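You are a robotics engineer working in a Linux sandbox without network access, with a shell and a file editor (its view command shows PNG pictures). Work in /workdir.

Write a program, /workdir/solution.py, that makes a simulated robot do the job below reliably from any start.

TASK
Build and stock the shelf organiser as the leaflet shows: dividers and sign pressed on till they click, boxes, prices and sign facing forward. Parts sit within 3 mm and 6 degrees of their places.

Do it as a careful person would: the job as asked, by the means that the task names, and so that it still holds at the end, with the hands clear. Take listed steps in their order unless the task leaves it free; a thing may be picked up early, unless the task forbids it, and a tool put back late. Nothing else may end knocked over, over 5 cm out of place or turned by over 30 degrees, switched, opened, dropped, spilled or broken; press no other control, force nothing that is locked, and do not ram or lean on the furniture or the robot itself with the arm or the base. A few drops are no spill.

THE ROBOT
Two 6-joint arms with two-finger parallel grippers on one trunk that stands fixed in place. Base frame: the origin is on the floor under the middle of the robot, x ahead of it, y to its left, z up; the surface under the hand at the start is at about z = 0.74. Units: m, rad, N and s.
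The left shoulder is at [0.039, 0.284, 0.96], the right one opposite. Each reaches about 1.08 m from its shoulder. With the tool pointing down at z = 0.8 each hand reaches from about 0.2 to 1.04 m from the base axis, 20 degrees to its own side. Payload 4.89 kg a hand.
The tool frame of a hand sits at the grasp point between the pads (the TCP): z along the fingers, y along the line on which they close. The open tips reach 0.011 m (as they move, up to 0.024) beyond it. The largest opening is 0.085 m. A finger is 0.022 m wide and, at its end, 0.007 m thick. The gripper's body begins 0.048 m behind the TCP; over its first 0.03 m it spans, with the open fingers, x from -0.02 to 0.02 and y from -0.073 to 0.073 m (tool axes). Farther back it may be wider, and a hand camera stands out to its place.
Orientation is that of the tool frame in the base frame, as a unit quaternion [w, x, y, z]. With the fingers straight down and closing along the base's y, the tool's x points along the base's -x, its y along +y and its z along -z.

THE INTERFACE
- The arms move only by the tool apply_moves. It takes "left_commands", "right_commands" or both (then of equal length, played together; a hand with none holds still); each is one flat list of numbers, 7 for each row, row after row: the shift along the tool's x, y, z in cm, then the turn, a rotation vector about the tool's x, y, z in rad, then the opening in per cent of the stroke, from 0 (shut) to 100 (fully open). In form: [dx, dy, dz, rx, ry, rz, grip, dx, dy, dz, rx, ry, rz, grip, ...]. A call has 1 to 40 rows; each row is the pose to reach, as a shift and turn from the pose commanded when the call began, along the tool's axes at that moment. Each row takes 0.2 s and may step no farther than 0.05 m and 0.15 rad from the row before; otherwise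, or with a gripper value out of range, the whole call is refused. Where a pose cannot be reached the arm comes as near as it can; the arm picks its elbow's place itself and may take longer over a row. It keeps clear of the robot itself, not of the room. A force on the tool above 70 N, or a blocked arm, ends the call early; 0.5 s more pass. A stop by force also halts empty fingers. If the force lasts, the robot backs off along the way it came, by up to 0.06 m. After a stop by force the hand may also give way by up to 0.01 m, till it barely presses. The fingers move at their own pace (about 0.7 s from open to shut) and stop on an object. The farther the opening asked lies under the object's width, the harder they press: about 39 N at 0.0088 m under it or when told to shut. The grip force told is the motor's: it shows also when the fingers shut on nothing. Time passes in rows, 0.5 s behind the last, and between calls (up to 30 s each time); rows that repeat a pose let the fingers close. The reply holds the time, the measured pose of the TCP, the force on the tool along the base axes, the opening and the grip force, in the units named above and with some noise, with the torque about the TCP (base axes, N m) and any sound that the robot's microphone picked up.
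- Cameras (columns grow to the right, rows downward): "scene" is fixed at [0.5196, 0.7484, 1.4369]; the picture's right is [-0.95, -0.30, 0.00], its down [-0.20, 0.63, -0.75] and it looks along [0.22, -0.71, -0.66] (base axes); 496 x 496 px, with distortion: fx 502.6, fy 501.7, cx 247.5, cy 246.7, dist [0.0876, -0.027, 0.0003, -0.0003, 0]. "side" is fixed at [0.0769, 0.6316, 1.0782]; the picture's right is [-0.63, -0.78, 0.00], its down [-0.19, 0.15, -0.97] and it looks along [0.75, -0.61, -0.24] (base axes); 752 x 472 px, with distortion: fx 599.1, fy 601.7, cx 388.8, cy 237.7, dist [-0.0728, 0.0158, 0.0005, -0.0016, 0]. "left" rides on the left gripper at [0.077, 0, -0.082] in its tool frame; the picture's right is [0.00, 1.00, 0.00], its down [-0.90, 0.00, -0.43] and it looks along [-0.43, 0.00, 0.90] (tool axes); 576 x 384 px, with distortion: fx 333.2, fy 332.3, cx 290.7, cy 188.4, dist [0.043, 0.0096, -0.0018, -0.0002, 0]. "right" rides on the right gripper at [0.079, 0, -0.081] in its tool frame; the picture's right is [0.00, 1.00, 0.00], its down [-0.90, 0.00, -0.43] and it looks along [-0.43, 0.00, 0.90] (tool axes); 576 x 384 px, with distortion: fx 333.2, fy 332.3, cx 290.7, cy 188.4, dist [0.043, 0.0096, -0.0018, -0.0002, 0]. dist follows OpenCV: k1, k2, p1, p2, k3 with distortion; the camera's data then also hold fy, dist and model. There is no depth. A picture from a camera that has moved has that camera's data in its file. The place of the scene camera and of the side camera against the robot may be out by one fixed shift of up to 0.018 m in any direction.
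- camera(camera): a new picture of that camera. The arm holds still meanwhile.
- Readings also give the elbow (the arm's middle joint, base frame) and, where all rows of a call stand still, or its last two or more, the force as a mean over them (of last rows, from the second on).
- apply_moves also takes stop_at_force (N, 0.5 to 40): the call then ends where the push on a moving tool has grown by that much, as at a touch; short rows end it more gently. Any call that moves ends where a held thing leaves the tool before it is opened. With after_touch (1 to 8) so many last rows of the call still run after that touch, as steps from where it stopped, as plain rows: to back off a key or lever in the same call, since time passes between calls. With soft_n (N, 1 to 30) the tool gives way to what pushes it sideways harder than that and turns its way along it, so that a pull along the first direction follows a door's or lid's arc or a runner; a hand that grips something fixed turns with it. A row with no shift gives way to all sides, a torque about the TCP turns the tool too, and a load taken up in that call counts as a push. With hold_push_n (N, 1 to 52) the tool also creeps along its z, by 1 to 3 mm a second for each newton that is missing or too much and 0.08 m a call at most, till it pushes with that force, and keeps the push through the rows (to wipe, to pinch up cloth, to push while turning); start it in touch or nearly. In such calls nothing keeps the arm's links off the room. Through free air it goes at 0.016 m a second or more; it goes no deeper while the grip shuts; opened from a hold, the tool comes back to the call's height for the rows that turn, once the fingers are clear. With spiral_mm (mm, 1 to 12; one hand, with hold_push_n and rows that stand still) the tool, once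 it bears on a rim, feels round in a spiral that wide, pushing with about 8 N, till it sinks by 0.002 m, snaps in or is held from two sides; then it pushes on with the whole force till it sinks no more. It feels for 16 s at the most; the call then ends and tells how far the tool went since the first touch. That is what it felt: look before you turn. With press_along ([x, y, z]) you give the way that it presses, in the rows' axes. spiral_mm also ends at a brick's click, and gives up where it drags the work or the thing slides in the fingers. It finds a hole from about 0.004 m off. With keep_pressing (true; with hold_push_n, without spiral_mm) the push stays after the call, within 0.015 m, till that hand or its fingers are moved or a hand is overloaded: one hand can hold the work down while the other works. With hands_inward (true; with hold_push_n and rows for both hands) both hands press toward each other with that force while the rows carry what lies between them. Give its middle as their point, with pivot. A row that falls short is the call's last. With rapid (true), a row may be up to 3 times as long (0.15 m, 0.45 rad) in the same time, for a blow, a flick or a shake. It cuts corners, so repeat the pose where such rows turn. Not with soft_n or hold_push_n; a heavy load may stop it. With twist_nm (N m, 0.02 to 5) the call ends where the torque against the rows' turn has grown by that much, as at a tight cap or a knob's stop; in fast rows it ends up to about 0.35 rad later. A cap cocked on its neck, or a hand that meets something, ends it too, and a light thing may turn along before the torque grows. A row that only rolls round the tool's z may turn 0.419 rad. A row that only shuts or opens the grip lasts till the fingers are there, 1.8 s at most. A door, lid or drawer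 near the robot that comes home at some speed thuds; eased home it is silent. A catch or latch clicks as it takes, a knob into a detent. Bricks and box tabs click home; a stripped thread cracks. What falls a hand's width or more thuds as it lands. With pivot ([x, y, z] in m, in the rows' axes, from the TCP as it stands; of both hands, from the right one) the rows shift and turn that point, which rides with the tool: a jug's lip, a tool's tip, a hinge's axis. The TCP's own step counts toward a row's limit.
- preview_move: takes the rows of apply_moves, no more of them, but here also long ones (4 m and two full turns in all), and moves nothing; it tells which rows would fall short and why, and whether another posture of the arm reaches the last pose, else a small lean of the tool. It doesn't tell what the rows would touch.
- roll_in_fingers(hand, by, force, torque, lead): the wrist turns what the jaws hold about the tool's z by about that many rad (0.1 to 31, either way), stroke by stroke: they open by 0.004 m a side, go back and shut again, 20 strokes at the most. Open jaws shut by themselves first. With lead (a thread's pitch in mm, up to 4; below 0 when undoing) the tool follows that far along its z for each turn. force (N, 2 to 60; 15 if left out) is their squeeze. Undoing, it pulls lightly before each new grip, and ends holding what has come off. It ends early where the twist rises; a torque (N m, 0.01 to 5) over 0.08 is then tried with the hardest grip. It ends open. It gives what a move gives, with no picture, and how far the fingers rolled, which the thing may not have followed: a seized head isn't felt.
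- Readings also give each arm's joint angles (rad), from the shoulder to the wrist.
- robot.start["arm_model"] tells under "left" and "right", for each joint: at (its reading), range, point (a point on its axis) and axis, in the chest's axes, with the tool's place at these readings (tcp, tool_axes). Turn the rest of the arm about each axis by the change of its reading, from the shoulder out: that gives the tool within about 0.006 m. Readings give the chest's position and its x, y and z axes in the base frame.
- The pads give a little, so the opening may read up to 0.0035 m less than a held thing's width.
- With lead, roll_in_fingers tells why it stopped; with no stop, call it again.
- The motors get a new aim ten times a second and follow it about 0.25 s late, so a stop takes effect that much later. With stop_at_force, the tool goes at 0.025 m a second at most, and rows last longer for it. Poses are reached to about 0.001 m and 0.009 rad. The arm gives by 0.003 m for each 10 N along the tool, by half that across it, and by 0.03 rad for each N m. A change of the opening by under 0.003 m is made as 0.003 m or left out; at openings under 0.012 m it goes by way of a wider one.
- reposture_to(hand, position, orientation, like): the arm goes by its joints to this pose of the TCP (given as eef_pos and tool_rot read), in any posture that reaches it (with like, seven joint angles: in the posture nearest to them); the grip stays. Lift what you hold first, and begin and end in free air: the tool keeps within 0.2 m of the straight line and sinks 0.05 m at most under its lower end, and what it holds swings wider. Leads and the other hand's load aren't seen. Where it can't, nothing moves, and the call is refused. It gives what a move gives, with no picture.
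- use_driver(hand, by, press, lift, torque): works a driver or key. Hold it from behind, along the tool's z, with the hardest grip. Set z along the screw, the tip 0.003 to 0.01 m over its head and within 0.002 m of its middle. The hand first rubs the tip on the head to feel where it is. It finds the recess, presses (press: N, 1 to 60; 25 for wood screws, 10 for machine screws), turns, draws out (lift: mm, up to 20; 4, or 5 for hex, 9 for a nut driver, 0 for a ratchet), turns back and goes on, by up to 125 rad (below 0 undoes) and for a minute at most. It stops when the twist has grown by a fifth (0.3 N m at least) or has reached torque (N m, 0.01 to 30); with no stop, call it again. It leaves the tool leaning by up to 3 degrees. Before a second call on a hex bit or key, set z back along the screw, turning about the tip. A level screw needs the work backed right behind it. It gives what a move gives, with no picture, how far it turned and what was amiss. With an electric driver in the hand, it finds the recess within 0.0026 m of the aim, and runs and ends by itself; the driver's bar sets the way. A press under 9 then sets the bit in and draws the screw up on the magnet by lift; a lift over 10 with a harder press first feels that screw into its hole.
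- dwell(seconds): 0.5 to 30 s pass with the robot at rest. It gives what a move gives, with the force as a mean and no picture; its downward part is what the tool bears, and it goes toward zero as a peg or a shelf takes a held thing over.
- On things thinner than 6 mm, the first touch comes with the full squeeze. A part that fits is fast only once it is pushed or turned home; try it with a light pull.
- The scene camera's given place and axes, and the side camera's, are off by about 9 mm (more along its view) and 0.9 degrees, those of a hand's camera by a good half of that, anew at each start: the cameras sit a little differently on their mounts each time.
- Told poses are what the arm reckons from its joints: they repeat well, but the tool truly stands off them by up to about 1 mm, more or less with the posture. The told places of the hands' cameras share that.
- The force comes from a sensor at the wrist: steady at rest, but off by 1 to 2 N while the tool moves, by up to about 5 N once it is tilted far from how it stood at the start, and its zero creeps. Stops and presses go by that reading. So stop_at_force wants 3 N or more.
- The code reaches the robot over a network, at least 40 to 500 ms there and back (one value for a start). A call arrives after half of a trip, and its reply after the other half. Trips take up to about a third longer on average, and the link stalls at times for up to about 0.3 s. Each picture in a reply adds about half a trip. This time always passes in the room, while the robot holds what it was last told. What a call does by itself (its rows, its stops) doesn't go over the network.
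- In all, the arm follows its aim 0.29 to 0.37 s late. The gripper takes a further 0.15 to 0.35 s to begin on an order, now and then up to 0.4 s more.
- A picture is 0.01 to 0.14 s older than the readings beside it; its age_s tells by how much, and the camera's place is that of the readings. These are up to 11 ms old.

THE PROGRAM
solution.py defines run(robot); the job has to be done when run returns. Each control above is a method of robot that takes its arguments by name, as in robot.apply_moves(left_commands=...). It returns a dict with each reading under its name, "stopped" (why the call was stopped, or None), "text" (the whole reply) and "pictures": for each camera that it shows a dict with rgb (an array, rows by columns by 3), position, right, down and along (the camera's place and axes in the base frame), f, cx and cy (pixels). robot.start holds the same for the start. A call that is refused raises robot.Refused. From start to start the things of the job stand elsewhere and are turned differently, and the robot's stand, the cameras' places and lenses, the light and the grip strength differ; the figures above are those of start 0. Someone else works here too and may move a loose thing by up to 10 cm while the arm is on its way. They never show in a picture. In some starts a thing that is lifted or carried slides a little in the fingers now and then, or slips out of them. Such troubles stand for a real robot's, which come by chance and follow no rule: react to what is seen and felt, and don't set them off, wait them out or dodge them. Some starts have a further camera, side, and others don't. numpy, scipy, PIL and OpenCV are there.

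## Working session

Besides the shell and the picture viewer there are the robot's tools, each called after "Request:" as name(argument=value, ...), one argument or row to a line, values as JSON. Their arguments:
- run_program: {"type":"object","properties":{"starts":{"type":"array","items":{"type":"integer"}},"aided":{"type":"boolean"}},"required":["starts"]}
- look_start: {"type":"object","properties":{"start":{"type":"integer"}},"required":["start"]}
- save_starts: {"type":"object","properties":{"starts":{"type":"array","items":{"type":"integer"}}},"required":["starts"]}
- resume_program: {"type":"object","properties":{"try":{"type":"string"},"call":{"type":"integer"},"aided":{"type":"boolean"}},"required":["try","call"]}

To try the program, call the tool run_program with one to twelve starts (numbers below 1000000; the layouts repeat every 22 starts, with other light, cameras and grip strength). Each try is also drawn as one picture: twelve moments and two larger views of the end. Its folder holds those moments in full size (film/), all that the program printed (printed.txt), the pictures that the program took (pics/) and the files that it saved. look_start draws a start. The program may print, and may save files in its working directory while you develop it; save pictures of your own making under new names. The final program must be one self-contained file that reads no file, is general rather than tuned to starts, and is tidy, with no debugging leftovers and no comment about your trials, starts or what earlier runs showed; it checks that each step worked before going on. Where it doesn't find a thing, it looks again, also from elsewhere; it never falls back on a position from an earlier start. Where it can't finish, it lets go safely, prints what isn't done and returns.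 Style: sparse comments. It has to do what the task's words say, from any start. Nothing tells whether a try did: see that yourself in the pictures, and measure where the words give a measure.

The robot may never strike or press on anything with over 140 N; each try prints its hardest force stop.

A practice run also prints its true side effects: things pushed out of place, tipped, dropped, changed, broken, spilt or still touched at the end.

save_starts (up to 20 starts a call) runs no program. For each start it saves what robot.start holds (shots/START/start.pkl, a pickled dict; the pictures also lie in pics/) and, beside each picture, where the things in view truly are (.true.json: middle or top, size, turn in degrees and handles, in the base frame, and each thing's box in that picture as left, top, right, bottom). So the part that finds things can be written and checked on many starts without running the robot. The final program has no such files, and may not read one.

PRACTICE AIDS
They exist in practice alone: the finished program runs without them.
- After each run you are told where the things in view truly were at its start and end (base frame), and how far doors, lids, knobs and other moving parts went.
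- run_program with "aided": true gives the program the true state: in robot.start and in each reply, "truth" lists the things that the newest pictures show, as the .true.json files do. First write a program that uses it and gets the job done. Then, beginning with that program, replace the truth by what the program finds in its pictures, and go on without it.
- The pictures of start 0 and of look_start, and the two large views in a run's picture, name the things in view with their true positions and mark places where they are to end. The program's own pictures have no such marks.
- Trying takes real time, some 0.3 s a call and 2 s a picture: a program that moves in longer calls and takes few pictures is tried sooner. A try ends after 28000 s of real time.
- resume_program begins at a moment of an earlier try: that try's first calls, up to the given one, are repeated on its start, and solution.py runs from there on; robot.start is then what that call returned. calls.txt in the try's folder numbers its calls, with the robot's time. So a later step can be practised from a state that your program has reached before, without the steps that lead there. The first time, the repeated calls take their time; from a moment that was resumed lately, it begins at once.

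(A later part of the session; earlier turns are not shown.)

```bash
cd /workdir && cat src/c_vision.py
```

```text
# ---------------------------------------------------------------- pictures

class View:
    """One picture of a hand camera, freed of distortion."""

    def __init__(self, arm, picture):
        self.arm, self.tool, self.gap = arm, arm.pose, arm.gap
        self.lens = np.array([[picture["f"], 0, picture["cx"]], [0, picture["fy"], picture["cy"]], [0, 0, 1]])
        axes = np.array([picture["right"], picture["down"], picture["along"]]).T
        self.told = frame(Rotation.from_matrix(axes).as_matrix(), picture["position"])
        height, width = picture["rgb"].shape[:2]
        u, v = cv2.initUndistortRectifyMap(self.lens, np.array(picture["dist"], float), None, self.lens,
                                           (width, height), cv2.CV_32FC1)
        self.inside = (u > 2) & (v > 2) & (u < width - 3) & (v < height - 3)
        self.image = cv2.GaussianBlur(cv2.remap(picture["rgb"].astype(np.float32), u, v, cv2.INTER_CUBIC,
                                                borderMode=cv2.BORDER_REPLICATE), (0, 0), 0.6)

    @property
    def camera(self):
        return self.told @ self.arm.mount

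    @property
    def matrix(self):
        return self.lens @ inv(self.camera)[:3]

    def project(self, points):
        matrix = self.matrix
        rays = points @ matrix[:, :3].T + matrix[:, 3]
        depth = np.maximum(rays[..., 2:], 0.005)
        return rays[..., :2] / depth, depth

    def chroma(self):
        red, green, blue = np.moveaxis(np.log(cv2.GaussianBlur(self.image, (0, 0), 0.7).clip(0) + 4), 2, 0)
        return red - green, (red + green) / 2 - blue, (red + green + blue) / 3

    @cached_property
    def colours(self):
        """The colour classes of each pixel, taken against the table's colour."""
        red, yellow, light = self.chroma()
        red, yellow = red - self.arm.tint[0], yellow - self.arm.tint[1]
        rosy = red - 0.42 * yellow
        tan = (abs(yellow) < 0.08) & (abs(rosy) < 0.05)
        light -= np.percentile(light[tan], 70) if tan.mean() > 0.03 else np.percentile(light, 90)
        plain = (yellow < -0.05) & (abs(rosy) < 0.1)
        classes = {TAN: tan & (light > -0.7), WOOD: (yellow > 0.11) & (yellow < 0.5) & (abs(rosy) < 0.1),
                   ORANGE: (yellow > 0.2) & (rosy < 0.15), PINK: (rosy > 0.11) & (red < 0.48) & (yellow < 0.15),
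                   RED: (red > 0.48) & (rosy > 0.3), TEAL: (red < -0.2) & (rosy < -0.13),
                   WHITE: plain & (light > -0.35), DARK: (light < -0.5) & (yellow < 0.11) & (abs(rosy) < 0.12)}
        return sum(mask * np.uint8(bit) for bit, mask in classes.items())

    def uncovered(self, solid):
        """The pixels that show neither the fingers nor the solid."""
        mask = self.inside.astype(np.uint8)
        blocks = Solid.join([solid, fingers(self.gap).grown(2 * MM).at(self.tool)])
        for outline, depth in zip(*self.project(blocks.corners())):
            if depth.max() > 0.02:
                cv2.fillConvexPoly(mask, cv2.convexHull(outline.clip(-2e4, 2e4).round().astype(np.int32)), 0)
        return mask

    def sees(self, points, solid):
        pixels, depth = self.project(points)
        seen = (depth[:, 0] > 0.02) & (pixels > 8).all(1) & (pixels < np.array(self.inside.shape[::-1]) - 9).all(1)
        seen[seen] = self.pick(self.inside, pixels[seen])
        if seen.any():
            blocks = Solid.join([solid.grown(-0.2 * MM), fingers(self.gap).grown(1.5 * MM).at(self.tool)])
            seen[seen] = ~blocks.hides(points[seen], self.camera[:3, 3])
        return seen

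    @staticmethod
    def pick(image, pixels):
        return image[tuple(pixels.round().astype(int).T[::-1])]

    def from_above(self, image, corner, cell, size, height):
        """The image as it falls on a level grid whose rows run along y."""
        plane = np.array([[cell, 0, corner[0]], [0, cell, corner[1]], [0, 0, height], [0, 0, 1]])
        matrix = self.matrix @ plane
        ahead = matrix[2, 0] * np.arange(size[0]) + matrix[2, 1] * np.arange(size[1])[:, None] + matrix[2, 2] > 0.03
        level = cv2.warpPerspective(image, matrix, tuple(size), flags=cv2.INTER_LINEAR | cv2.WARP_INVERSE_MAP)
        return level * ahead[..., None]

    def over(self, table):
        """The pixels whose rays end on the table."""
        cell = 4 * MM
        size = (2 * table.half[0, :2] / cell).astype(int) - 2
        corner = table.centre[0] - table.axes[0] @ np.r_[(size - 1) * cell / 2, -table.half[0, 2]]
        plane = np.r_[np.c_[table.axes[0, :, :2] * cell, corner], [Z]]
        return cv2.warpPerspective(np.ones(size[::-1], np.uint8), self.matrix @ plane, self.inside.shape[::-1],
                                   flags=cv2.INTER_NEAREST)


def table_tint(views):
    """The table's chroma: the commonest one that is not grey and lies at the table's height."""
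    samples = []
    for view in views:
        level = view.from_above(np.dstack(view.chroma()), (0.65, -0.5), 0.005, (80, 200), TABLE).reshape(-1, 3)
        samples.append(level[level[:, 2] > np.median(view.chroma()[2]), :2])
    samples = np.concatenate(samples)
    tint = np.median(samples, 0)
    for _ in range(5):
        tint = samples[norm(samples - tint, axis=1) < 0.05].mean(0)
    return tint


# ---------------------------------------------------------------- fitting parts to edges

class Outline:
    """The edge points of a part that a view shows; pull is their shift in pixels per metre."""

    def __init__(self, part, view, solid):
        shape, points = part.shape, apply(part.pose, part.shape.edges)
        sight = apply(inv(part.pose), view.camera[:3, 3]) - shape.edges
        seen = (sight * shape.rims + shape.ways).prod(1) <= 0
        seen[seen] = view.sees(points[seen], solid)
        pixels, depth = view.project(points[seen])
        matrix = view.matrix[:, :3]
        slope = (matrix[:2] - pixels[..., None] * matrix[2]) / depth[..., None]
        along = (slope @ (shape.ways[seen] @ part.pose[:3, :3].T)[..., None])[..., 0]
        length = norm(along, axis=1)
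        keep = length * depth[:, 0] > 60
        self.view, self.points, self.pixels = view, points[seen][keep], pixels[keep]
        self.along = along[keep] / length[keep, None]
        self.normal = self.along[:, ::-1] * (-1, 1)
        self.pull = (self.normal[:, None] @ slope[keep])[:, 0]

    def __len__(self):
        return len(self.points)

    def jacobian(self, pivot):
        return np.c_[self.pull @ pivot[:3, :3], np.cross(self.points - pivot[:3, 3], self.pull) @ pivot[:3, :3]]

    def contrast(self, offsets):
        """The strength of the colour step at all but the outermost offsets along the normals."""
        grid = (self.pixels[:, None, None] + offsets[..., None, None] * self.normal[:, None, None]
                + np.array([-1.5, 0, 1.5])[:, None] * self.along[:, None, None]).astype(np.float32)
        profile = cv2.remap(self.view.image, grid.reshape(len(self), -1, 2), None, cv2.INTER_LINEAR,
                            borderMode=cv2.BORDER_REPLICATE).reshape(len(self), -1, 3, 3).mean(2)
        return norm(profile[:, 2:] - profile[:, :-2], axis=2) * 140 / (profile.mean((1, 2))[:, None] + 40)

    def nearest(self, width):
        """The offset to the likeliest edge within the width, and its weight."""
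        offsets = np.arange(-width - 1, width + 1.01, 0.5)
        strength = self.contrast(offsets[None])
        peak = (strength[:, 1:-1] >= strength[:, :-2]) & (strength[:, 1:-1] > strength[:, 2:])
        merit = peak * np.sqrt(strength[:, 1:-1]) * np.exp(-(offsets[2:-2] / width) ** 2)
        best, rows = merit.argmax(1), np.arange(len(self))
        left, middle, right = (strength[rows, best + k] for k in range(3))
        offset = offsets[best + 2] + 0.25 * (left - right) / np.minimum(left - 2 * middle + right, -1e-6)
        return offset, peak.any(1) * np.clip((middle - 3) / 8, 0, 1)


def outlines(group, views, others):
    others = Solid.join([others, solid_of(group)])
    return [outline for outline in (Outline(part, view, others) for part in group for view in views) if len(outline)]


def twist(vector):
    return frame(turn(vector[3:]), vector[:3])


def robust_step(jacobian, offset, weight, width, spread, drift):
    step = np.zeros(len(spread))
    stiffness = 1 / np.maximum(spread, 1e-7) ** 2
    for scale in (1, 0.5, 0.3, 0.2, 0.2, 0.2):
        weighted = jacobian.T * weight / (1 + ((offset - jacobian @ step) / (scale * width)) ** 2)
        step = np.linalg.solve(weighted @ jacobian + np.diag(stiffness), weighted @ offset - stiffness * drift)
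    return step


def sweep(found, pivot, reach):
    """The twist within reach that lays the outlines on the most edges."""
    wide = np.argsort(-reach * np.r_[1, 1, 1, [0.04] * 3])[:3]
    twists = np.zeros((13 ** 3, 6))
    twists[:, wide] = np.array(list(itertools.product(np.linspace(-1, 1, 13), repeat=3))) * reach[wide]
    score = np.zeros(len(twists))
    for outline in found:
        jacobian = outline.jacobian(pivot)
        spacing = np.maximum(abs(jacobian) @ reach / 20, 0.7)
        strength = outline.contrast(np.arange(-21, 22) * spacing[:, None])
        merit = (strength / (strength + 15))[::2]
        index = np.rint((jacobian / spacing[:, None])[::2] @ twists.T).astype(int) + 20
        score += np.take_along_axis(merit, index.clip(0, 40), 1).sum(0)
    return twists[score.argmax()]


def sliding(mm, degrees):
    return np.array([mm * MM, mm * MM, 0, 0, 0, rad(degrees)])


def fit(part, views, others, reach, pivot=None, riders=()):
    """Moves the part and its riders onto the edges in the views, by a twist about the pivot within about reach."""
    pivot = shift(part.middle) if pivot is None else pivot
    group = [part, *riders]
    starts, total = [member.pose for member in group], np.zeros(6)
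    for stage in ("wide", "narrow", 3, 2, 1.5):
        found = outlines(group, views, others)
        if not found:
            return
        moved = shift(pivot[:3, :3] @ total[:3]) @ pivot
        if stage in ("wide", "narrow"):
            total += sweep(found, moved, reach if stage == "wide" else reach / 4)
        else:
            offset, weight = np.concatenate([outline.nearest(stage) for outline in found], 1)
            jacobian = np.concatenate([outline.jacobian(moved) for outline in found])
            total += robust_step(jacobian, offset, weight, stage, reach / 2, total)
        for member, start in zip(group, starts):
            member.pose = pivot @ twist(total) @ inv(pivot) @ start


def vagueness(group, view, others, pivot):
    """How far, for each pixel of error, a level shift at the pivot stays open in this view."""
    knowledge = np.eye(4) / np.array([0.01, 0.01, 0.002, 0.05]) ** 2
    for outline in outlines(group, [view], others):
        jacobian = outline.jacobian(pivot)[:, [0, 1, 2, 5]]
        offset, weight = outline.nearest(2)
        knowledge = knowledge + jacobian.T * weight * (abs(offset) < 1) @ jacobian
    return np.sqrt(np.linalg.inv(knowledge).diagonal()[:2].sum())


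def support(part, views, others, riders=()):
    """The share of the part's visible edges that the views show where they should be."""
    found = outlines([part, *riders], views, others)
    if not found:
        return 0.0
    offset, weight = np.concatenate([outline.nearest(2) for outline in found], 1)
    return (np.minimum(2 * weight, 1) * (abs(offset) < 1)).sum() / (len(offset) + 10)


def tally(part, points, colour, views, others):
    """How many of the part's points show the colour, and how many show at all."""
    points, solid = apply(part.pose, points), Solid.join([others, part.solid])
    hits = count = 0
    for view in views:
        seen = points[view.sees(points, solid)]
        if len(seen):
            pixels = view.project(seen)[0]
            first = np.unique((pixels / 2).round(), axis=0, return_index=True)[1]
            hits += np.count_nonzero(view.pick(view.colours, pixels[first]) & colour)
            count += len(first)
    return hits, count


def hue(part, views, others):
    hits, count = tally(part, part.shape.skin, part.colour, views, others)
    return hits / (count + 3)


def likeness(part, views, others):
    """How well edges and colour bear out a part there; nothing counts for one that lies within another."""
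    if part.shape is not LEAFLET and (others.distance(apply(part.pose, part.shape.skin)) == 0).any(0).mean() > 0.3:
        return 0.0
    return support(part, views, others) * min(1, hue(part, views, others) / 0.4)


def marking(part, views, others):
    """Above zero where the marks show, below zero where they should and do not."""
    total = 0
    for points, normal, colour in part.shape.marks:
        sights = [apply(inv(part.pose), view.camera[:3, 3]) - points.mean(0) for view in views]
        square = [view for view, sight in zip(views, sights) if sight @ normal > 0.25 * norm(sight)]
        hits, count = tally(part, points, colour or part.colour, square, others)
        total += (hits if colour else count - hits) - 0.4 * count
    return total


def turned(part, degrees):
    return part.at(shift(part.middle) @ spin(Z, degrees) @ shift(-part.middle) @ part.pose)


def flipped(part):
    """The poses that only the part's marks tell apart."""
    standing = part.pose[2, 2] > 0.9 and not part.unsure
    return [part.at(part.pose @ flip) for flip in part.shape.flips[:2 if standing else None]]


def facing(part, views, others):
    """Turns the part the way that its marks say; tells how clearly they do."""
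    ranked = sorted(((marking(rival, views, others), rival) for rival in flipped(part)), key=lambda entry: -entry[0])
    part.pose = ranked[0][1].pose
    return ranked[0][0] - ranked[1][0]


def calibrate(arm, base, views):
    """Finds how the hand's camera sits on its mount, together with the base's pose."""
    spread = np.r_[[0.01] * 3, [0.01] * 3, sliding(20, 5)]
    for width in (24, 20, 16, 12, 8, 6, 4, 3, 2, 2):
        found, pivot = outlines([base], views, NOTHING), shift(base.middle)
        offset, weight = np.concatenate([outline.nearest(width) for outline in found], 1)
        jacobian = np.concatenate([np.c_[-o.jacobian(o.view.camera), o.jacobian(pivot)] for o in found])
        step = robust_step(jacobian, offset, weight, width, spread, 0)
        arm.mount = arm.mount @ twist(step[:6])
        base.pose = pivot @ twist(step[6:]) @ inv(pivot) @ base.pose
    return support(base, views, NOTHING)


# ---------------------------------------------------------------- finding parts

SURE, PLAUSIBLE = 0.78, 0.55


def evidence(views, colour, masks, corner, cell, size, heights):
    """For each height, the share of the views that see the colour at each cell."""
    total = np.zeros((len(heights), size[1], size[0], 2), np.float32)
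    for view, mask in zip(views, masks):
        image = np.dstack([(view.colours & colour > 0) * mask, mask]).astype(np.float32)
        for level, height in zip(total, heights):
            level += view.from_above(image, corner, cell, size, height)
    return total[..., 0] / (total[..., 1] + 0.3)


def proposals(part, rest, views, masks, area, count):
    """Resting poses where the part's colour fills its shape and not the space round it."""
    shape = part.shape
    if shape in FOOTPRINTS and rest is shape.rests[0]:
        return [pose @ rest for pose in proposals(Part(FOOTPRINTS[shape], part.colour), UPRIGHT, views, masks, area, count)]
    cell = float(np.clip(shape.radius / 18, 3 * MM, 8 * MM))
    corner = np.array(area[0]) - shape.radius
    size = ((np.array(area[1]) + shape.radius - corner) / cell).astype(int)
    top = np.ptp(apply(rest, shape.vertices)[:, 2])
    heights = TABLE + np.r_[np.array([0.1, 0.4, 0.7, 0.97]) * top, top + 3 * cell]
    levels = evidence(views, part.colour, masks, corner, cell, size, heights) ** 2
    span = int(shape.radius / cell) + 5
    steps = np.arange(-span, span + 1) * cell
    points = np.stack(np.meshgrid(heights, steps, steps, indexing="ij")[::-1], -1)
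    best, yaws = np.full(size[::-1], -1.0), np.zeros(size[::-1])
    headings = {SIGN: (-180, 180), FOOTPRINTS[LEAFLET]: (-120, -59)}.get(shape, (-180, 0))
    for yaw in rad(np.arange(*headings, 6)):
        gaps = shape.solid.at(shape.resting(rest, 0, 0, yaw)).distance(points.reshape(-1, 3)).min(0)
        body, halo = gaps < cell / 2, (gaps > 1.5 * cell) & (gaps < 4 * cell)
        kernels = (body / body.sum() - halo / halo.sum()).reshape(points.shape[:3]).astype(np.float32)
        score = sum(cv2.filter2D(level, -1, kernel, borderType=cv2.BORDER_CONSTANT)
                    for level, kernel in zip(levels, kernels))
        yaws[score > best] = yaw
        best = np.maximum(best, score)
    poses, rim = [], int(shape.radius / cell)
    best[:rim], best[-rim:], best[:, :rim], best[:, -rim:] = -1, -1, -1, -1
    for _ in range(count):
        row, column = np.unravel_index(best.argmax(), best.shape)
        if best[row, column] < 0.08:
            break
        poses.append(shape.resting(rest, *(corner + cell * np.array([column, row])), yaws[row, column]))
        cv2.circle(best, (int(column), int(row)), int(0.4 * shape.radius / cell) + 1, -1, -1)
    return poses


def best_views(part, views, others, count=6):
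    def merit(view):
        return sum(map(len, outlines([part], [view], others))) / norm(view.camera[:3, 3] - part.middle)
    return sorted(views, key=merit)[-count:]


def variants(part):
    """The poses that colour alone does not tell apart."""
    if part.shape is LEAFLET:
        return [part.at(part.pose @ shift(0.04 * k, 0, 0)) for k in (0, 1, -1, 2, -2, 3, -3)]
    turns = {BOX: (0, 90, 15, -15, 30, -30, 45, -45, 60, -60, 75, -75), DIVIDER: (0, 180, 10, -10, 170, 190),
             CLIP: (0, 15, -15), BASE: (0, 180)}
    return [turned(part, degrees) for degrees in turns.get(part.shape, (0,))]


def search(part, views, others, table, area, rests, wanted=1):
    """Up to so many parts like this one fitted within the area, with their scores, the best first."""
    masks = [view.uncovered(others.grown(1.5 * MM)) for view in views]
    if part.colour & (WHITE | DARK):
        masks = [mask * view.over(table) for mask, view in zip(masks, views)]
    reach = sliding(max(8, 0.1 * part.shape.radius / MM), 7)
    found = []
    for rest in rests:
        for pose in proposals(part, rest, views, masks, area, wanted + (7 if part.shape is LEAFLET else 2)):
            if sum(score > SURE for score, _ in found) >= wanted:
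                break
            near = best_views(part.at(pose), views, others)
            for guess in variants(part.at(pose)):
                fit(guess, near, others, reach)
                score = likeness(guess, near, others)
                rivals = [entry for entry in found if entry[1].solid.distance(guess.middle[None]).min() < 0.02]
                if all(score > entry[0] for entry in rivals):
                    found = [entry for entry in found if entry not in rivals] + [(score, guess)]
                if score > SURE or score < 0.1:
                    break
    return sorted(found, key=lambda entry: -entry[0])[:wanted]


class Sketch:
    """The straight edges in a view that none of the known parts accounts for."""

    BINS = 16

    def __init__(self, view, parts):
        self.view, self.eye = view, view.camera[:3, 3]
        red, yellow, light = view.chroma()
        detector = cv2.createLineSegmentDetector()
        found = [detector.detect(np.uint8(np.clip(128 + gain * (channel - np.median(channel)), 0, 255)))[0]
                 for channel, gain in ((light, 90), (yellow, 250), (red, 200))]
        strokes = np.concatenate([np.zeros((0, 1, 4))] + [lines for lines in found if lines is not None]).reshape(-1, 2, 2)
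        strokes = strokes[norm(strokes[:, 1] - strokes[:, 0], axis=1) > 9]
        known = [np.stack([o.pixels - 4 * o.along, o.pixels + 4 * o.along], 1) for o in outlines(parts, [view], NOTHING)]
        dots = np.linspace(strokes[:, 0], strokes[:, 1], 7)
        explained = self.read(self.nearness(np.concatenate([strokes[:0], *known])), dots, strokes[:, 1] - strokes[:, 0])
        bare = self.read(view.uncovered(NOTHING)[None].repeat(self.BINS, 0), dots, X[:2])
        self.strokes = strokes[(explained.mean(0) < 0.5) & (bare.mean(0) > 0.6)]
        self.near = self.nearness(self.strokes)
        self.rays = np.dstack([self.strokes, np.ones((len(self.strokes), 2))]) @ np.linalg.inv(view.matrix[:, :3]).T

    def heading(self, ways):
        return np.rint(np.arctan2(ways[..., 1], ways[..., 0]) / np.pi * self.BINS).astype(int) % self.BINS

    def nearness(self, strokes):
        """For each heading and pixel, how near a stroke of about that heading passes."""
        blank = np.ones((self.BINS, *self.view.inside.shape), np.uint8)
        for (a, b), heading in zip(strokes.round().astype(int).tolist(), self.heading(strokes[:, 1] - strokes[:, 0])):
            for k in (-1, 0, 1):
                cv2.line(blank[(heading + k) % self.BINS], a, b, 0)
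        return np.array([np.exp(-(cv2.distanceTransform(sheet, cv2.DIST_L2, 3).clip(0, 20) / 2.5) ** 2) for sheet in blank])

    def read(self, sheets, pixels, ways):
        columns, rows = np.moveaxis(np.rint(pixels.clip(0, np.array(sheets.shape[:0:-1]) - 1)).astype(int), -1, 0)
        return sheets[self.heading(ways), rows, columns]

    def backing(self, points, ways):
        pixels = self.view.project(points)[0]
        return self.read(self.near, pixels, self.view.project(points + MM * ways)[0] - pixels)


def edges_in_space(sketches, target, others, longest, count=40):
    """The straight edges near the target on which the sketches agree best."""
    edges = []
    for a, b in itertools.permutations(sketches, 2):
        planes = np.cross(b.rays[:, 0], b.rays[:, 1])
        depths = (planes @ (b.eye - a.eye)) / (a.rays @ planes.T + 1e-12)
        ends = (a.eye + a.rays[:, :, None] * depths[..., None]).swapaxes(1, 2).reshape(-1, 2, 3)
        length = norm(ends[:, 1] - ends[:, 0], axis=1)
        within = (abs(ends - np.r_[target[:2], TABLE + 0.1]) < (0.25, 0.25, 0.1)).all((1, 2))
        edges.append(ends[within & (length > 0.02) & (length < 1.1 * longest)])
    edges = np.concatenate(edges)
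    ways, dots = edges[:, 1] - edges[:, 0], np.linspace(edges[:, 0], edges[:, 1], 6)
    length = norm(ways, axis=1)
    merit = np.mean([sketch.backing(dots, ways / length[:, None]) for sketch in sketches], (0, 1)) * length ** 0.3
    best = []
    for edge in edges[np.argsort(-merit)[:20 * count]]:
        printed = (others.distance(edge) < MM).any(0).all()
        if not printed and all(min(abs(edge - other).max(), abs(edge[::-1] - other).max()) > 4 * MM for other in best):
            best.append(edge)
    return best[:count]


def along(edge):
    """A pose at the edge's start whose x runs along it."""
    return frame(Rotation.align_vectors([edge[1] - edge[0]], [X])[0].as_matrix(), edge[0])


def trace(part, views, parts, target):
    """Fits a part that lies near the target in any attitude: its score and the part."""
    shape, others, sketches = part.shape, solid_of(parts), [Sketch(view, parts) for view in views]
    ribs = [(norm(b - a), inv(along((a, b)))) for corners in shape.solid.corners()
            for (a, p), (b, q) in itertools.permutations(zip(corners, CORNERS), 2) if (p != q).sum() == 1]
    rolls = np.array([spin(X, degrees) for degrees in range(0, 360, 10)])
    chosen = np.random.default_rng(0).permutation(len(shape.edges))[:50]
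    guesses = []
    for edge in edges_in_space(sketches, target, others, shape.size.max()):
        fitting = [rib for length, rib in ribs if 0.5 < norm(edge[1] - edge[0]) / length < 1.3]
        for pivot in (along(edge), along(edge[::-1])) if fitting else ():
            poses = (pivot @ rolls @ np.array(fitting)[:, None]).reshape(-1, 4, 4)
            lowest = (poses[:, 2, :3] @ shape.vertices.T).min(1) + poses[:, 2, 3] - TABLE
            poses = poses[(lowest > -0.006) & (lowest < 0.13)]
            if len(poses):
                turns = poses[:, :3, :3].swapaxes(1, 2)
                points, ways = shape.edges[chosen] @ turns + poses[:, None, :3, 3], shape.ways[chosen] @ turns
                merit = np.mean([sketch.backing(points, ways) for sketch in sketches], (0, 2))
                guesses.append((merit.max(), part.at(poses[merit.argmax()]), pivot))
    found = [(0, None)]
    for _, guess, pivot in sorted(guesses, key=lambda entry: -entry[0])[:12]:
        fit(guess, views, others, np.r_[5 * MM, 2 * MM, 2 * MM, rad([7, 3, 3])], pivot)
        fit(guess, views, others, np.r_[[2 * MM] * 3, rad([2, 2, 2])])
        found.append((likeness(guess, views, others), guess))
    return max(found, key=lambda entry: entry[0])


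def find_table(views):
    corner, cell = np.array([0.3, -1.2]), 0.006
    masks = [view.uncovered(NOTHING) for view in views]
    level = evidence(views, TAN, masks, corner, cell, (250, 400), [TABLE])[0]
    tan = cv2.morphologyEx((level > 0.4).astype(np.uint8), cv2.MORPH_OPEN, np.ones((3, 3)))
    patches = [patch for patch in cv2.findContours(tan, cv2.RETR_EXTERNAL, cv2.CHAIN_APPROX_SIMPLE)[0]
               if cv2.contourArea(patch) * cell ** 2 > 0.01]
    if not patches:
        raise Trouble("the table is not in sight")
    centre, size, angle = cv2.minAreaRect(np.concatenate(patches))
    return Solid(np.r_[corner + cell * np.array(centre), TABLE - 0.02][None], spin(Z, angle)[None, :3, :3],
                 np.r_[cell * np.array(size) / 2, 0.02][None])
```

```bash
cd /workdir && cat src/d_plan.py
```

```text
# ---------------------------------------------------------------- clearance

def gaps(moving, poses, fixed, reach=0.02):
    """For each pose of the moving solid, its least gap to the fixed one, up to the reach."""
    centres = moving.centre @ poses[:, :3, :3].transpose(0, 2, 1) + poses[:, None, :3, 3]
    distances = fixed.distance(centres.reshape(-1, 3)).reshape((-1,) + centres.shape[:2])
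    block, pose, piece = np.nonzero(distances < norm(moving.half, axis=1) + reach)
    a, b = poses[pose, :3, :3] @ moving.axes[piece], fixed.axes[block]
    rows_a, rows_b = a.transpose(0, 2, 1), b.transpose(0, 2, 1)
    axes = np.concatenate([rows_a, rows_b, np.cross(rows_a[:, :, None], rows_b[:, None]).reshape(-1, 9, 3)], 1)
    free = (abs(axes @ (centres[pose, piece] - fixed.centre[block])[..., None])
            - abs(axes @ a) @ moving.half[piece, :, None] - abs(axes @ b) @ fixed.half[block, :, None])[..., 0]
    length = norm(axes, axis=2)
    least = np.full(len(poses), reach)
    np.minimum.at(least, pose, np.where(length > 1e-3, free / np.maximum(length, 1e-3), -1).max(1))
    return least


def hand(gap):
    return Solid.join([fingers(gap), HAND_BODY])


def limbs(side, joints):
    """Points along the forearm and the wrist."""
    poses, centres = forward_kinematics(side, joints)
    elbow, wrist, bend, flange = np.moveaxis(centres, -2, 0)
    return np.stack([(2 * elbow + wrist) / 3, (elbow + 2 * wrist) / 3, wrist, (wrist + bend) / 2, bend, flange,
                     flange + 0.06 * poses[..., :3, 2]], -2)


LIMB_RADIUS = np.array([0.055, 0.055, 0.065, 0.06, 0.062, 0.062, 0.055])


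def body(side, tool, gap):
    """The hand and the lower arm as blocks."""
    points = limbs(side, inverse_kinematics(side, tool)[0])
    cubes = Solid(points, np.tile(np.eye(3), (len(points), 1, 1)), LIMB_RADIUS[:, None] * np.full(3, 0.85))
    return Solid.join([hand(gap).at(tool), cubes])


def room(side, joints, moving, fixed):
    """For each posture, the least gap between the fixed solid and the arm with what it moves."""
    points = limbs(side, joints)
    arm = fixed.distance(points.reshape(-1, 3)).min(0).reshape(points.shape[:2]) - LIMB_RADIUS
    walls = 0.85 - abs(points[..., 1])
    return np.minimum(gaps(moving, forward_kinematics(side, joints)[0], fixed), np.minimum(arm, walls).min(1))


def raised(side, joints, height):
    above, stretch = inverse_kinematics(side, shift(0, 0, height) @ forward_kinematics(side, joints)[0])
    return above if reachable(above, stretch) else joints - height / 0.8 * np.eye(6)[1]


def route(side, start, goal, moving, fixed):
    """Joint waypoints between two postures that keep clear, as low as that allows; or None."""
    ends = forward_kinematics(side, np.array([start, goal]))[0]
    snug = np.minimum(room(side, np.array([start, goal]), moving, fixed), 12 * MM) - 1.5 * MM

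    def clear(waypoints):
        joints = np.concatenate([np.linspace(a, b, 3 + int(abs((b - a) * [80, 80, 50, 35, 35, 15]).max()))
                                 for a, b in zip(waypoints, waypoints[1:])])
        poses = forward_kinematics(side, joints)[0]
        away = norm(poses[:, None, :3, 3] - ends[:, :3, 3], axis=2)
        wanted = np.minimum((snug + 0.2 * away).min(1), 18 * MM)
        return all((room(side, joints[k::4], moving, fixed) >= wanted[k::4]).all() for k in (2, 0, 1, 3) if k < len(joints))

    heights = sorted(itertools.product((0, 0.03, 0.07, 0.12, 0.18, 0.26), repeat=2), key=sum)
    for first, second in heights:
        waypoints = [start] + [raised(side, start, first)] * (first > 0) + [raised(side, goal, second)] * (second > 0) + [goal]
        if clear(waypoints):
            return waypoints
    chance = np.random.default_rng(0)
    for _ in range(60):
        first, second = (raised(side, end, chance.uniform(0.05, 0.25)) + chance.normal(size=6) * [0.06, 0, 0, 0.1, 0.1, 0.2]
                         for end in (start, goal))
        middle = raised(side, (first + second) / 2, chance.uniform(0, 0.15))
        if clear([start, first, middle, second, goal]):
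            return [start, first, middle, second, goal]
    return None


# ---------------------------------------------------------------- grasps

Grasp = namedtuple("Grasp", "pose width opening back cost fitting")
LEANS = (0, 15, -15, 30, -30, 45, -45, 60, -60)


def pinches(shape, axis, up, floor, width, leans=LEANS, cost=0.0, fitting=0, spare=16):
    """Grasps that close along the axis and come from about the way up, with their tips at the floor point.

    Those that lean by less than the fitting angle may set the part in its place.
    """
    width, opening = width * MM, min(STROKE, (width + spare) * MM)
    for lean, sign in itertools.product(leans, (1, -1)):
        way = -turn(axis * rad(lean)) @ up
        pad = np.array(floor) * MM + up * (11 * abs(np.sin(rad(lean))) + 10 * np.cos(rad(lean))) * MM
        pose = frame(np.array([np.cross(sign * axis, way), sign * axis, way]).T, pad + way * (10 * MM - fingertip(width)))
        back = next((d for d in (0.06, 0.07, 0.08) if gaps(fingers(opening).grown(np.array([0, 0.01, 0])),
                                                           pose[None] @ shift(0, 0, -d), shape.solid)[0] > 0.018), 0.09)
        grasp = Grasp(pose, width, opening, back, cost + (lean / 50) ** 2, abs(lean) < fitting)
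        if (gaps(hand(opening), approach(pose, grasp), shape.solid).min() > 1.5 * MM
                and gaps(HAND_BODY, pose[None], shape.solid)[0] > 6 * MM
                and gaps(fingers(width + MM), pose[None], shape.solid)[0] > 0):
            yield grasp


def approach(tool, grasp):
    return np.array([tool @ shift(0, 0, -f * grasp.back) for f in np.linspace(0, 1, 5)])


def stop_grasps(shape):
    top = 2 * shape.centre[2] / MM
    grasps = list(pinches(shape, Y, Z, (0, 0, top - 27), 5, fitting=50))
    for sign in (1, -1):
        grasps += pinches(shape, Y, sign * X, (sign * 15, 0, top - 14), 5, cost=2, fitting=90)
        grasps += pinches(shape, X, sign * Y, (0, -sign * 1.8, top - 20), 74, LEANS[:7], cost=2, fitting=90)
        if top < 75:
            grasps += pinches(shape, Z, sign * Y, (0, -sign * 1.8, top / 2), top, LEANS[:5], cost=2)
    return grasps + [grasp._replace(pose=shape.flips[3] @ grasp.pose, cost=grasp.cost + 5) for grasp in grasps]


def divider_grasps(shape):
    yield from pinches(shape, Y, Z, (0, 0, 17), 4, fitting=50)
    for end in (-56.1, 56.1):
        yield from pinches(shape, X, Z, (end, 0, 22), 14.2, (0,), cost=1)
        for face in (1, -1):
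            yield from pinches(shape, X, face * Y, (end, face * 3.5, 34), 14.2, cost=0.5)
    for face in (1, -1):
        yield from pinches(shape, Z, face * Y, (0, -face * 6, 23), 46, cost=0.5)
    yield from pinches(shape, Y, -Z, (0, 0, 20), 20, cost=1)


def clip_grasps(shape):
    yield from pinches(shape, Y, Z, (0, 0, 14), 14, fitting=65)
    yield from pinches(shape, X, Z, (0, 0, 14), 52, cost=0.7, fitting=65)
    for up in (Y, -Y):
        yield from pinches(shape, X, up, (0, -4 * up[1], 22), 52, cost=1)
        yield from pinches(shape, Z, up, (0, -4 * up[1], 18), 36, cost=1)
    yield from pinches(shape, X, -Z, (0, 0, 22), 52, cost=1)


def box_grasps(shape):
    for axis, width, across in ((X, 54, Y), (Y, 44, X)):
        yield from pinches(shape, axis, Z, (0, 0, 88), width, LEANS[:7], fitting=50, spare=20)
        yield from pinches(shape, axis, Z, (0, 0, 96), width, LEANS[3:7], cost=0.3, fitting=50, spare=16)
        for sign in (1, -1):
            rim = sign * np.cross(axis, Z) * (shape.size @ across / 2 / MM - 10)
            for height in (86, 98):
                yield from pinches(shape, axis, Z, rim + height * Z, width, (sign * 55, sign * 65), cost=0.5, spare=20)
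        yield from pinches(shape, axis, -Z, (0, 0, 32), width, (45, -45), cost=1, spare=20)
        for up in (across, -across):
            yield from pinches(shape, axis, up, (*(-10 * up[:2]), 60), width, (0, 30, -30, 55, -55), cost=1, spare=20)


def sign_grasps(shape):
    yield from pinches(shape, Y, Z, (0, 0, 148), 4, fitting=65)
    for side in (-1, 1):
        yield from pinches(shape, Y, Z, (60 * side, 0, 148), 4, cost=1.5)
        for face in (1, -1):
            yield from pinches(shape, X, face * Y, (85.2 * side, -face * 11, 95), 13.5, (0, 20, -20, 35, -35, 50, -50), cost=2)


def stud_grasps(shape):
    for x, y in itertools.product(DIVIDER_X, (-50, 14)):
        yield from pinches(shape, X, Z, (x, y, DECK + 1.6), 7, (0, 15, -15), spare=14)
        yield from pinches(shape, Y, Z, (x, y, DECK + 1.6), 14, (0, 15, -15), spare=14)


GRASPS = {shape: list(grasps(shape)) for shape, grasps in (
    (DIVIDER, divider_grasps), (BACK_STOP, stop_grasps), (FRONT_STOP, stop_grasps), (CLIP, clip_grasps),
    (BOX, box_grasps), (SIGN, sign_grasps), (BASE, stud_grasps))}


# ---------------------------------------------------------------- planning transfers

SIDES = ("left", "right")
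Station = namedtuple("Station", "pose rise drop", defaults=[0.0])
Leg = namedtuple("Leg", "side grasp station")
HOP = 15 * MM * Z


def strain(side, tools):
    """The cost of working at these tool poses; infinite where the arm cannot."""
    joints, stretch = inverse_kinematics(side, tools)
    cost = (np.maximum(stretch - 0.76, 0) / 0.04) ** 2 + 1.5 * (1 + tools[..., 2, 2]) + 0.05 * joints[..., 5] ** 2
    return np.where(reachable(joints, stretch, 0.804), cost, np.inf)


def station_costs(side, grasps, stations):
    """The strain of each grasp at each station."""
    poses, rises, _ = (np.array(field) for field in zip(*stations))
    tools = poses @ np.array([grasp.pose for grasp in grasps])[:, None]
    lifted, backed = tools.copy(), tools.copy()
    lifted[..., :3, 3] += rises
    backed[..., :3, 3] -= tools[..., :3, 2] * np.array([grasp.back for grasp in grasps])[:, None, None]
    costs = np.max([strain(side, poses) for poses in (tools, lifted, backed)], 0)
    return np.where(tools[..., 2, 2] < -0.3, costs, np.inf)


def leeway(side, grasp, station, fixed):
    """The least gap that the arm leaves while it takes or leaves a part there."""
    tool = shift(0, 0, 2 * MM) @ station.pose @ grasp.pose
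    lift = np.array([shift(f * station.rise) @ tool for f in (0, 0.5, 1)])
    return min(room(side, inverse_kinematics(side, poses)[0], hand(gap), fixed).min()
               for poses, gap in ((approach(tool, grasp), grasp.opening), (lift, grasp.width)))


def plan(shape, start, spots, goals, fixed, fitting, shunned=()):
    """The cheapest legs from the start to one of the goals, with new grasps at spots on the way; or None."""
    grasps, stations = GRASPS[shape], [start, *spots, *goals]
    costs = np.array([station_costs(side, grasps, stations) for side in SIDES])
    costs += np.array([grasp.cost for grasp in grasps])[:, None] / 2 + 1.5
    costs += np.array([norm(station.pose[:3, 3] - start.pose[:3, 3]) + 200 * station.drop for station in stations])
    if fitting:
        costs[:, [not grasp.fitting for grasp in grasps], -len(goals):] = np.inf
    for side, grasp in shunned:
        costs[SIDES.index(side), [other is grasp for other in grasps], 0] += 2
    checked = set()
    while True:
        values = [np.r_[np.full(len(stations) - len(goals), np.inf), np.zeros(len(goals))]]
        for _ in range(4):
            onward = (costs + values[-1]).min(2, keepdims=True)
            values.append(np.minimum(values[-1], (costs + onward).min((0, 1))))
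        if np.isinf(values[-1][0]):
            return None
        legs, uses, here = [], [], 0
        for value in values[-2::-1]:
            if here >= len(stations) - len(goals):
                break
            total = costs[:, :, here, None] + costs + value
            arm, grasp, there = np.unravel_index(total.argmin(), total.shape)
            legs.append(Leg(SIDES[arm], grasps[grasp], stations[there]))
            uses += [(arm, grasp, here), (arm, grasp, there)]
            here = there
        fresh = set(uses) - checked
        if not fresh:
            return legs
        for arm, grasp, station in fresh:
            gap = leeway(SIDES[arm], grasps[grasp], stations[station], fixed)
            costs[arm, grasp, station] += np.inf if gap < 2 * MM else max(0, 1 - gap / (10 * MM))
        checked |= fresh


def free_spots(part, table, fixed, count=24):
    """Stations on the bare table, well spread, with the part upright or about as it rests now."""
    shape = part.shape
    points = np.array([(x, y, 0) for x in np.arange(0.5, 0.94, 0.025) for y in np.arange(-0.65, 0.66, 0.025)])
    points = points[(abs(table.local(points)[0]) < table.half[0] - 0.03)[:, :2].all(1)]
    rests = [rest for rest in shape.rests
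             if rest is shape.rests[0] or rest[2, :3] @ part.pose[2, :3] > 0.5 or part.pose[2, 2] < -0.9]
    poses = np.tile([shape.resting(rest, 0, 0, yaw) for rest in rests for yaw in rad(np.arange(0, 360, 30))],
                    (len(points), 1, 1, 1))
    poses[..., :3, 3] += points[:, None]
    free = np.array([gaps(shape.hull, column, fixed, 0.05) for column in poses.swapaxes(0, 1)]).T
    corners = shape.hull.corners()[0] @ poses[..., :3, :3].swapaxes(-1, -2) + poses[..., None, :3, 3]
    inside = table.half[0, :2] - abs(table.local(corners.reshape(-1, 3))[0, :, :2]).reshape(*free.shape, -1, 2)
    usable = (free > 0.016) & (inside.min((2, 3)) > 0.005)
    merit, spots = (free * usable).mean(1), []
    for _ in range(count):
        best = merit.argmax()
        if merit[best] <= 0:
            break
        spots += [Station(pose, HOP) for pose in poses[best, usable[best]]]
        merit[norm(points - points[best], axis=1) < 0.07] = 0
    return spots
```

```bash
cd /workdir && cat src/e_scene.py
```

```text
# ---------------------------------------------------------------- the table and what is on it

SURVEY = ((0.62, 0.6), (0.82, 0.6), (0.82, 0.35), (0.62, 0.35), (0.62, 0.1), (0.8, 0.1))
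PARKED = shift(0.55, 0.6, 1.1) @ DOWN
KIT = [(LEAFLET, WHITE | DARK | ORANGE | PINK | TEAL, 1), (SIGN, DARK | RED, 1), (RACK, WOOD, 1),
       *((BOX, colour, 2) for colour in LANES), (DIVIDER, WHITE, 4), *((CLIP, colour, 1) for colour in LANES)]
VANTAGES = np.array([[looking_at((0, 0, 0), azimuth, elevation, distance, roll) for roll in (0, 90, -90, 180)]
                     for azimuth in range(0, 360, 30) for elevation in (35, 50, 65, 80) for distance in (0.22, 0.3, 0.4)])


class Scene:
    def __init__(self, robot):
        self.robot = robot
        self.arms = {side: Arm(robot, side) for side in SIDES}
        self.table = Solid.of([(450, 1500, -900, 900, 700, TABLE / MM)])
        self.base = Part(BASE, DARK)
        self.parts = [self.base]
        self.shunned, self.prepared, self.loosened = [], False, False
        self.chance = np.random.default_rng(0)

    def all(self, *shapes):
        return [part for part in self.parts if part.shape in shapes]

    def riders(self, carrier):
        return [part for part in self.parts if part.carrier is carrier]

    def put(self, carrier, pose):
        carrier.pose = pose
        for part in self.riders(carrier):
            part.pose = pose @ part.place

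    def others(self, *parts):
        return solid_of(part for part in self.parts if part.pose is not None and part not in parts)

    def obstacles(self, *parts):
        return Solid.join([self.others(*parts), self.table])

    def partner(self, arm):
        return next(other for other in self.arms.values() if other is not arm)

    def travel(self, arm, tool):
        """Parks the other hand and takes this one to the pose."""
        idle = self.partner(arm)
        parked = mirrored(idle.side, PARKED)
        if apart(idle.aim, parked)[0] > 0.01:
            try:
                self.move(idle, parked)
            except Blocked:
                self.move(arm, mirrored(arm.side, PARKED))
                self.move(idle, parked)
        self.move(arm, tool)

    def move(self, arm, tool, reserved=NOTHING):
        """Takes the hand to the pose, round everything that is known."""
        joints, stretch = inverse_kinematics(arm.side, tool)
        other = self.partner(arm)
        moving = Solid.join([hand(arm.gap)] + ([arm.held.shape.solid.at(arm.hold)] if arm.held else []))
        fixed = Solid.join([self.obstacles(arm.held), body(other.side, other.pose, other.gap).grown(0.02), reserved])
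        waypoints = reachable(joints, stretch) and route(arm.side, arm.joints, joints, moving, fixed)
        if not waypoints:
            raise Blocked(f"the {arm.side} hand has no free way")
        if arm.follow(waypoints):
            raise Trouble(f"the {arm.side} hand was stopped on its way")

    def lift_clear(self, arm):
        """Raises a hand above whatever may stand on the table."""
        height = TABLE + 0.23 - arm.aim[2, 3]
        if height > 0.01:
            with suppress(Blocked):
                self.move(arm, forward_kinematics(arm.side, raised(arm.side, arm.joints, height))[0])

    def snap(self, arm):
        return View(arm, self.robot.camera(camera=arm.side)["pictures"][arm.side])

    def views_from(self, arm, tools):
        views = []
        for tool in tools:
            if reachable(*inverse_kinematics(arm.side, tool)):
                self.travel(arm, tool)
                views.append(self.snap(arm))
        return views

    def overview(self, offset=(0, 0)):
        return [view for arm in self.arms.values() for view in self.views_from(
            arm, [mirrored(arm.side, shift(x + offset[0], y + offset[1], 1.08) @ DOWN) for x, y in SURVEY])]

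    def look(self, target, merit, earlier=(), busy=None, reserved=NOTHING):
        """A picture of the target from the best place that a hand can get to, away from the earlier ones.

        A busy arm stays where it is, and the reserved space is left to it. None if there is no such place.
        """
        arms = [arm for arm in self.arms.values() if arm is not busy]
        tools = shift(target) @ VANTAGES
        eyes = (tools[:, 0] @ CAMERA)[:, :3, 3]
        merits = np.array([merit(eye) for eye in eyes], float)
        for view in earlier:
            merits *= np.clip(norm(eyes - view.camera[:3, 3], axis=1) / 0.25, 0, 1)
        scores = np.array([merits[:, None] / (8 + strain(arm.side, tools)) for arm in arms])
        fixed = Solid.join([self.obstacles(), reserved])
        for index in np.argsort(-scores, axis=None)[:np.count_nonzero(scores > 0)]:
            which, *vantage = np.unravel_index(index, scores.shape)
            arm, tool = arms[which], tools[tuple(vantage)]
            if room(arm.side, inverse_kinematics(arm.side, tool[None])[0], hand(STROKE), fixed)[0] > 0.019:
                try:
                    self.move(arm, tool, reserved) if busy else self.travel(arm, tool)
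                except Blocked:
                    continue
                if arm.gap < 0.06 and not arm.held:
                    arm.grip(STROKE)
                return self.snap(arm)
        return None

    def survey(self):
        """Finds the table and every part, and calibrates the cameras on the base."""
        views = self.overview()
        for arm in self.arms.values():
            arm.tint = table_tint([view for view in views if view.arm is arm])
        self.table = find_table(views)
        found = search(self.base, views, self.others(), self.table, self.area(0.08), [UPRIGHT])
        if not found:
            raise Trouble("the base is not in sight")
        self.base.pose = found[0][1].pose
        facing(self.base, views, self.others(self.base))
        for arm in self.arms.values():
            way = self.base.middle - mirrored(arm.side, shift(SHOULDER))[:3, 3]
            heading = np.degrees(np.arctan2(way[1], way[0]))
            views += self.views_from(arm, [looking_at(self.base.middle, heading + azimuth, 55, 0.42, roll) for azimuth, roll
                                           in ((-35, -70), (0, -100), (0, 0), (0, 100), (35, 70))])
            if calibrate(arm, self.base, [view for view in views if view.arm is arm]) < PLAUSIBLE:
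                raise Trouble("the base does not show as it should")
        self.table = find_table(views)
        for shape, colour, count in KIT:
            parts = [Part(shape, colour) for _ in range(count)]
            found = search(parts[0], views, self.others(), self.table, self.area(0.12 if shape is LEAFLET else 0),
                           shape.rests[:2 if shape is DIVIDER else 1], count)
            self.parts += parts
            for part, (score, guess) in itertools.zip_longest(parts, found, fillvalue=(0, None)):
                part.pose, part.unsure = guess.pose if score > 0.3 else None, score < 0.65 and shape is not LEAFLET
            if shape is RACK:
                self.fill_rack(parts[0], views)
        for part in self.all(*MOVABLE):
            if part.unsure:
                part.forget()
                part.unsure = False
                self.find(part)
            elif part.pose is not None:
                fit(part, best_views(part, views, self.others(part)), self.others(part), sliding(3, 3))
                self.face(part, views)

    def area(self, margin=0.0):
        corners = self.table.corners()[0, :, :2]
        return corners.min(0) + margin, corners.max(0) - margin

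    def fill_rack(self, rack, views):
        """Puts the grey stops on the side of the rack that shows more grey."""
        def greyness(pose):
            return sum(hue(Part(BACK_STOP, DARK, pose @ slot), views, self.others()) for slot in SLOTS[:3])

        if rack.pose is None:
            self.find(rack)
        for k, slot in enumerate(SLOTS):
            stop = Part(BACK_STOP, DARK) if k < 3 else Part(FRONT_STOP, CLEAR)
            stop.carrier, stop.place = rack, slot
            self.parts.append(stop)
        self.put(rack, max(rack.pose, rack.pose @ spin(Z, 180), key=greyness))
        stops = self.riders(rack)
        others = self.others(rack, *stops)
        fit(rack, best_views(rack, views, others), others, sliding(3, 2), riders=stops)

    def face(self, part, views):
        """Makes sure which way the part's front looks, if its marks can be seen."""
        if not part.shape.marks:
            return
        points, normal, _ = part.shape.marks[0]
        others, closer = self.others(part), []
        cover = Solid.join([others, self.table.grown(-MM)])

        def merit(eye):
            sights = [(apply(rival.pose, points), rival.pose[:3, :3] @ normal) for rival in flipped(part)]
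            return max((1 - cover.hides(mark, eye).mean()) * ((eye - mark[0]) @ out / norm(eye - mark[0]) - 0.25)
                       / norm(eye - mark[0]) for mark, out in sights)

        while (lead := facing(part, views + closer, others)) < 15 and len(closer) < 3:
            view = self.look(part.middle, merit, closer)
            if view is None:
                break
            closer.append(view)
            fit(part, closer, others, sliding(3, 3))
        part.unsure = lead < 15

    def audit(self, views):
        """Forgets the loose parts that the views do not show where they were."""
        for part in self.all(RACK, *MOVABLE):
            if part.pose is not None and part.carrier is None:
                others, seen = self.others(part), part.at(part.pose)
                near = [view for view in views if norm(view.camera[:3, 3] - part.middle) < 0.55]
                if sum(map(len, outlines([part], near, others))) > 150 and support(part, near, others) < 0.6:
                    fit(seen, near, others, sliding(4, 4))
                    note("audit", seen, near, part.pose, None, part, likeness(seen, near, others))
                    if likeness(seen, near, others) < 0.4:
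                        part.forget()

    def find(self, part):
        """Looks for a part round where it was last, then all over the table."""
        for rider in self.riders(part):
            rider.pose = None
        for arm in self.arms.values():
            self.lift_clear(arm)
        target, views = None if part.last is None else part.at(part.last).middle, []
        for offset in (None, None, (0, 0), (-0.07, -0.1), (0.04, 0.08)):
            if offset:
                views = self.overview(offset)
                found = search(part, views, self.others(), self.table, self.area(), part.shape.rests)
                target, views = found[0][1].middle if found else target, []
            if target is None:
                continue
            cover = self.others()
            for _ in range(3):
                views += filter(None, [self.look(target, lambda eye: (eye[2] > TABLE + 0.24) * (eye[2] - TABLE)
                                                 * (1.2 - cover.hides(target[None] + 0.01 * Z, eye)[0]), views)])
            self.audit(views)
            score, guess = self.locate(part, views, target)
            note("found", guess, views, target, score)
            if score > SURE or score > PLAUSIBLE and (len(views) > 3 or offset):
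                self.put(part, guess.pose)
                self.face(part, views)
                return
            target = guess.middle if score > 0.4 else target
        raise Trouble(f"the {part} is not to be found")

    def locate(self, part, views, target):
        """The likeliest pose of a part near the target, with its score."""
        shape, others = part.shape, self.others()
        found = search(part, views, others, self.table, (target[:2] - 0.2, target[:2] + 0.2), shape.rests)
        for pose in self.haunts(part):
            guess = part.at(pose)
            fit(guess, views, others, np.r_[3 * MM, 3 * MM, 0 if shape in (BASE, RACK) else 3 * MM, 0, 0, rad(3)])
            found.append((likeness(guess, views, others), guess))
        if shape not in (BASE, RACK, LEAFLET):
            score, guess = trace(part, views, [other for other in self.parts if other.pose is not None], target)
            found.append((score - 0.03, guess and self.laid(guess, score, views)))
        score, guess = max(found + [(0, None)], key=lambda entry: entry[0])
        if guess and part.last is not None and shape is RACK:
            guess.pose = min((guess.pose @ flip for flip in shape.alike), key=lambda pose: apart(pose, part.last)[1])
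        elif guess and part.taken_at is not None and shape in STOPS and guess.pose[2, 2] < 0.7:
            guess.pose = min((guess.pose @ flip for flip in shape.alike), key=lambda pose: norm(pose[:3, 3] - part.taken_at)
                             - 0.1 * pose[2, 2] - 0.001 * pose[2, 1])
        return score, guess

    def haunts(self, part):
        """The poses in which a missing part is worth trying first."""
        poses = [] if part.last is None else [part.last]
        if part.shape in STOPS:
            poses += [rack.pose @ slot for rack in self.all(RACK) if rack.pose is not None for slot in SLOTS]
        return poses + [self.base.pose @ step.place for step in STEPS if step.shape is part.shape and self.base.pose is not None]

    def laid(self, part, score, views):
        """The part lying level on what is beneath it, if the views bear that out; else as it is."""
        shape, others = part.shape, self.others()
        pose, rest = max(itertools.product([part.pose @ flip for flip in shape.alike], shape.rests),
                         key=lambda pair: pair[0][2, :3] @ pair[1][2, :3])
        tilt = np.cross(pose[:3, :3] @ rest[2, :3], Z)
        level = part.at(shift(part.middle) @ frame(turn(tilt)) @ shift(-part.middle) @ pose)
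        lifts = np.array([shift(0, 0, height * MM) for height in np.arange(-5, 5, 0.25)])
        free = gaps(level.solid, lifts, self.obstacles()) > 0
        if pose[2, :3] @ rest[2, :3] > 0.98 and free.any() and not free[0]:
            level.pose = lifts[free.argmax()] @ level.pose
            fit(level, views, others, sliding(2, 2))
            if likeness(level, views, others) > score - 0.06:
                return level
        return part.at(pose)

    def anchor(self, view, near, hands=NOTHING):
        """The base's pose by this picture, if it shows it well enough near the point; else None."""
        rigid = [part for part in self.riders(self.base) if part.shape is DIVIDER]
        others = Solid.join([self.others(self.base, *rigid), hands])
        base, *riders = [part.at(part.pose) for part in [self.base, *rigid]]
        fit(base, [view], others, np.array([6 * MM, 6 * MM, 1.5 * MM, 0, 0, rad(1.5)]), shift(near), riders)
        agreement, doubt = support(base, [view], others, riders), vagueness([base, *riders], view, others, shift(near))
        note("base", base, view, self.base.pose, None, agreement, doubt / MM, (base.pose @ inv(self.base.pose) @ shift(near))[:3, 3] / MM - near / MM)
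        return base.pose if agreement > 0.6 and doubt < MM else None

    def anchored(self, views, near, arm=None):
        """The views that show the base, each set right by it; the arm's own view moves the base instead."""
        good = []
        for view in filter(None, views):
            pose = self.anchor(view, near, NOTHING if arm in (None, view.arm) else body(arm.side, arm.pose, arm.gap))
            if pose is not None:
                if view.arm is arm:
                    self.put(self.base, pose)
                view.told = self.base.pose @ inv(pose) @ view.told
                good.append(view)
        return good
```

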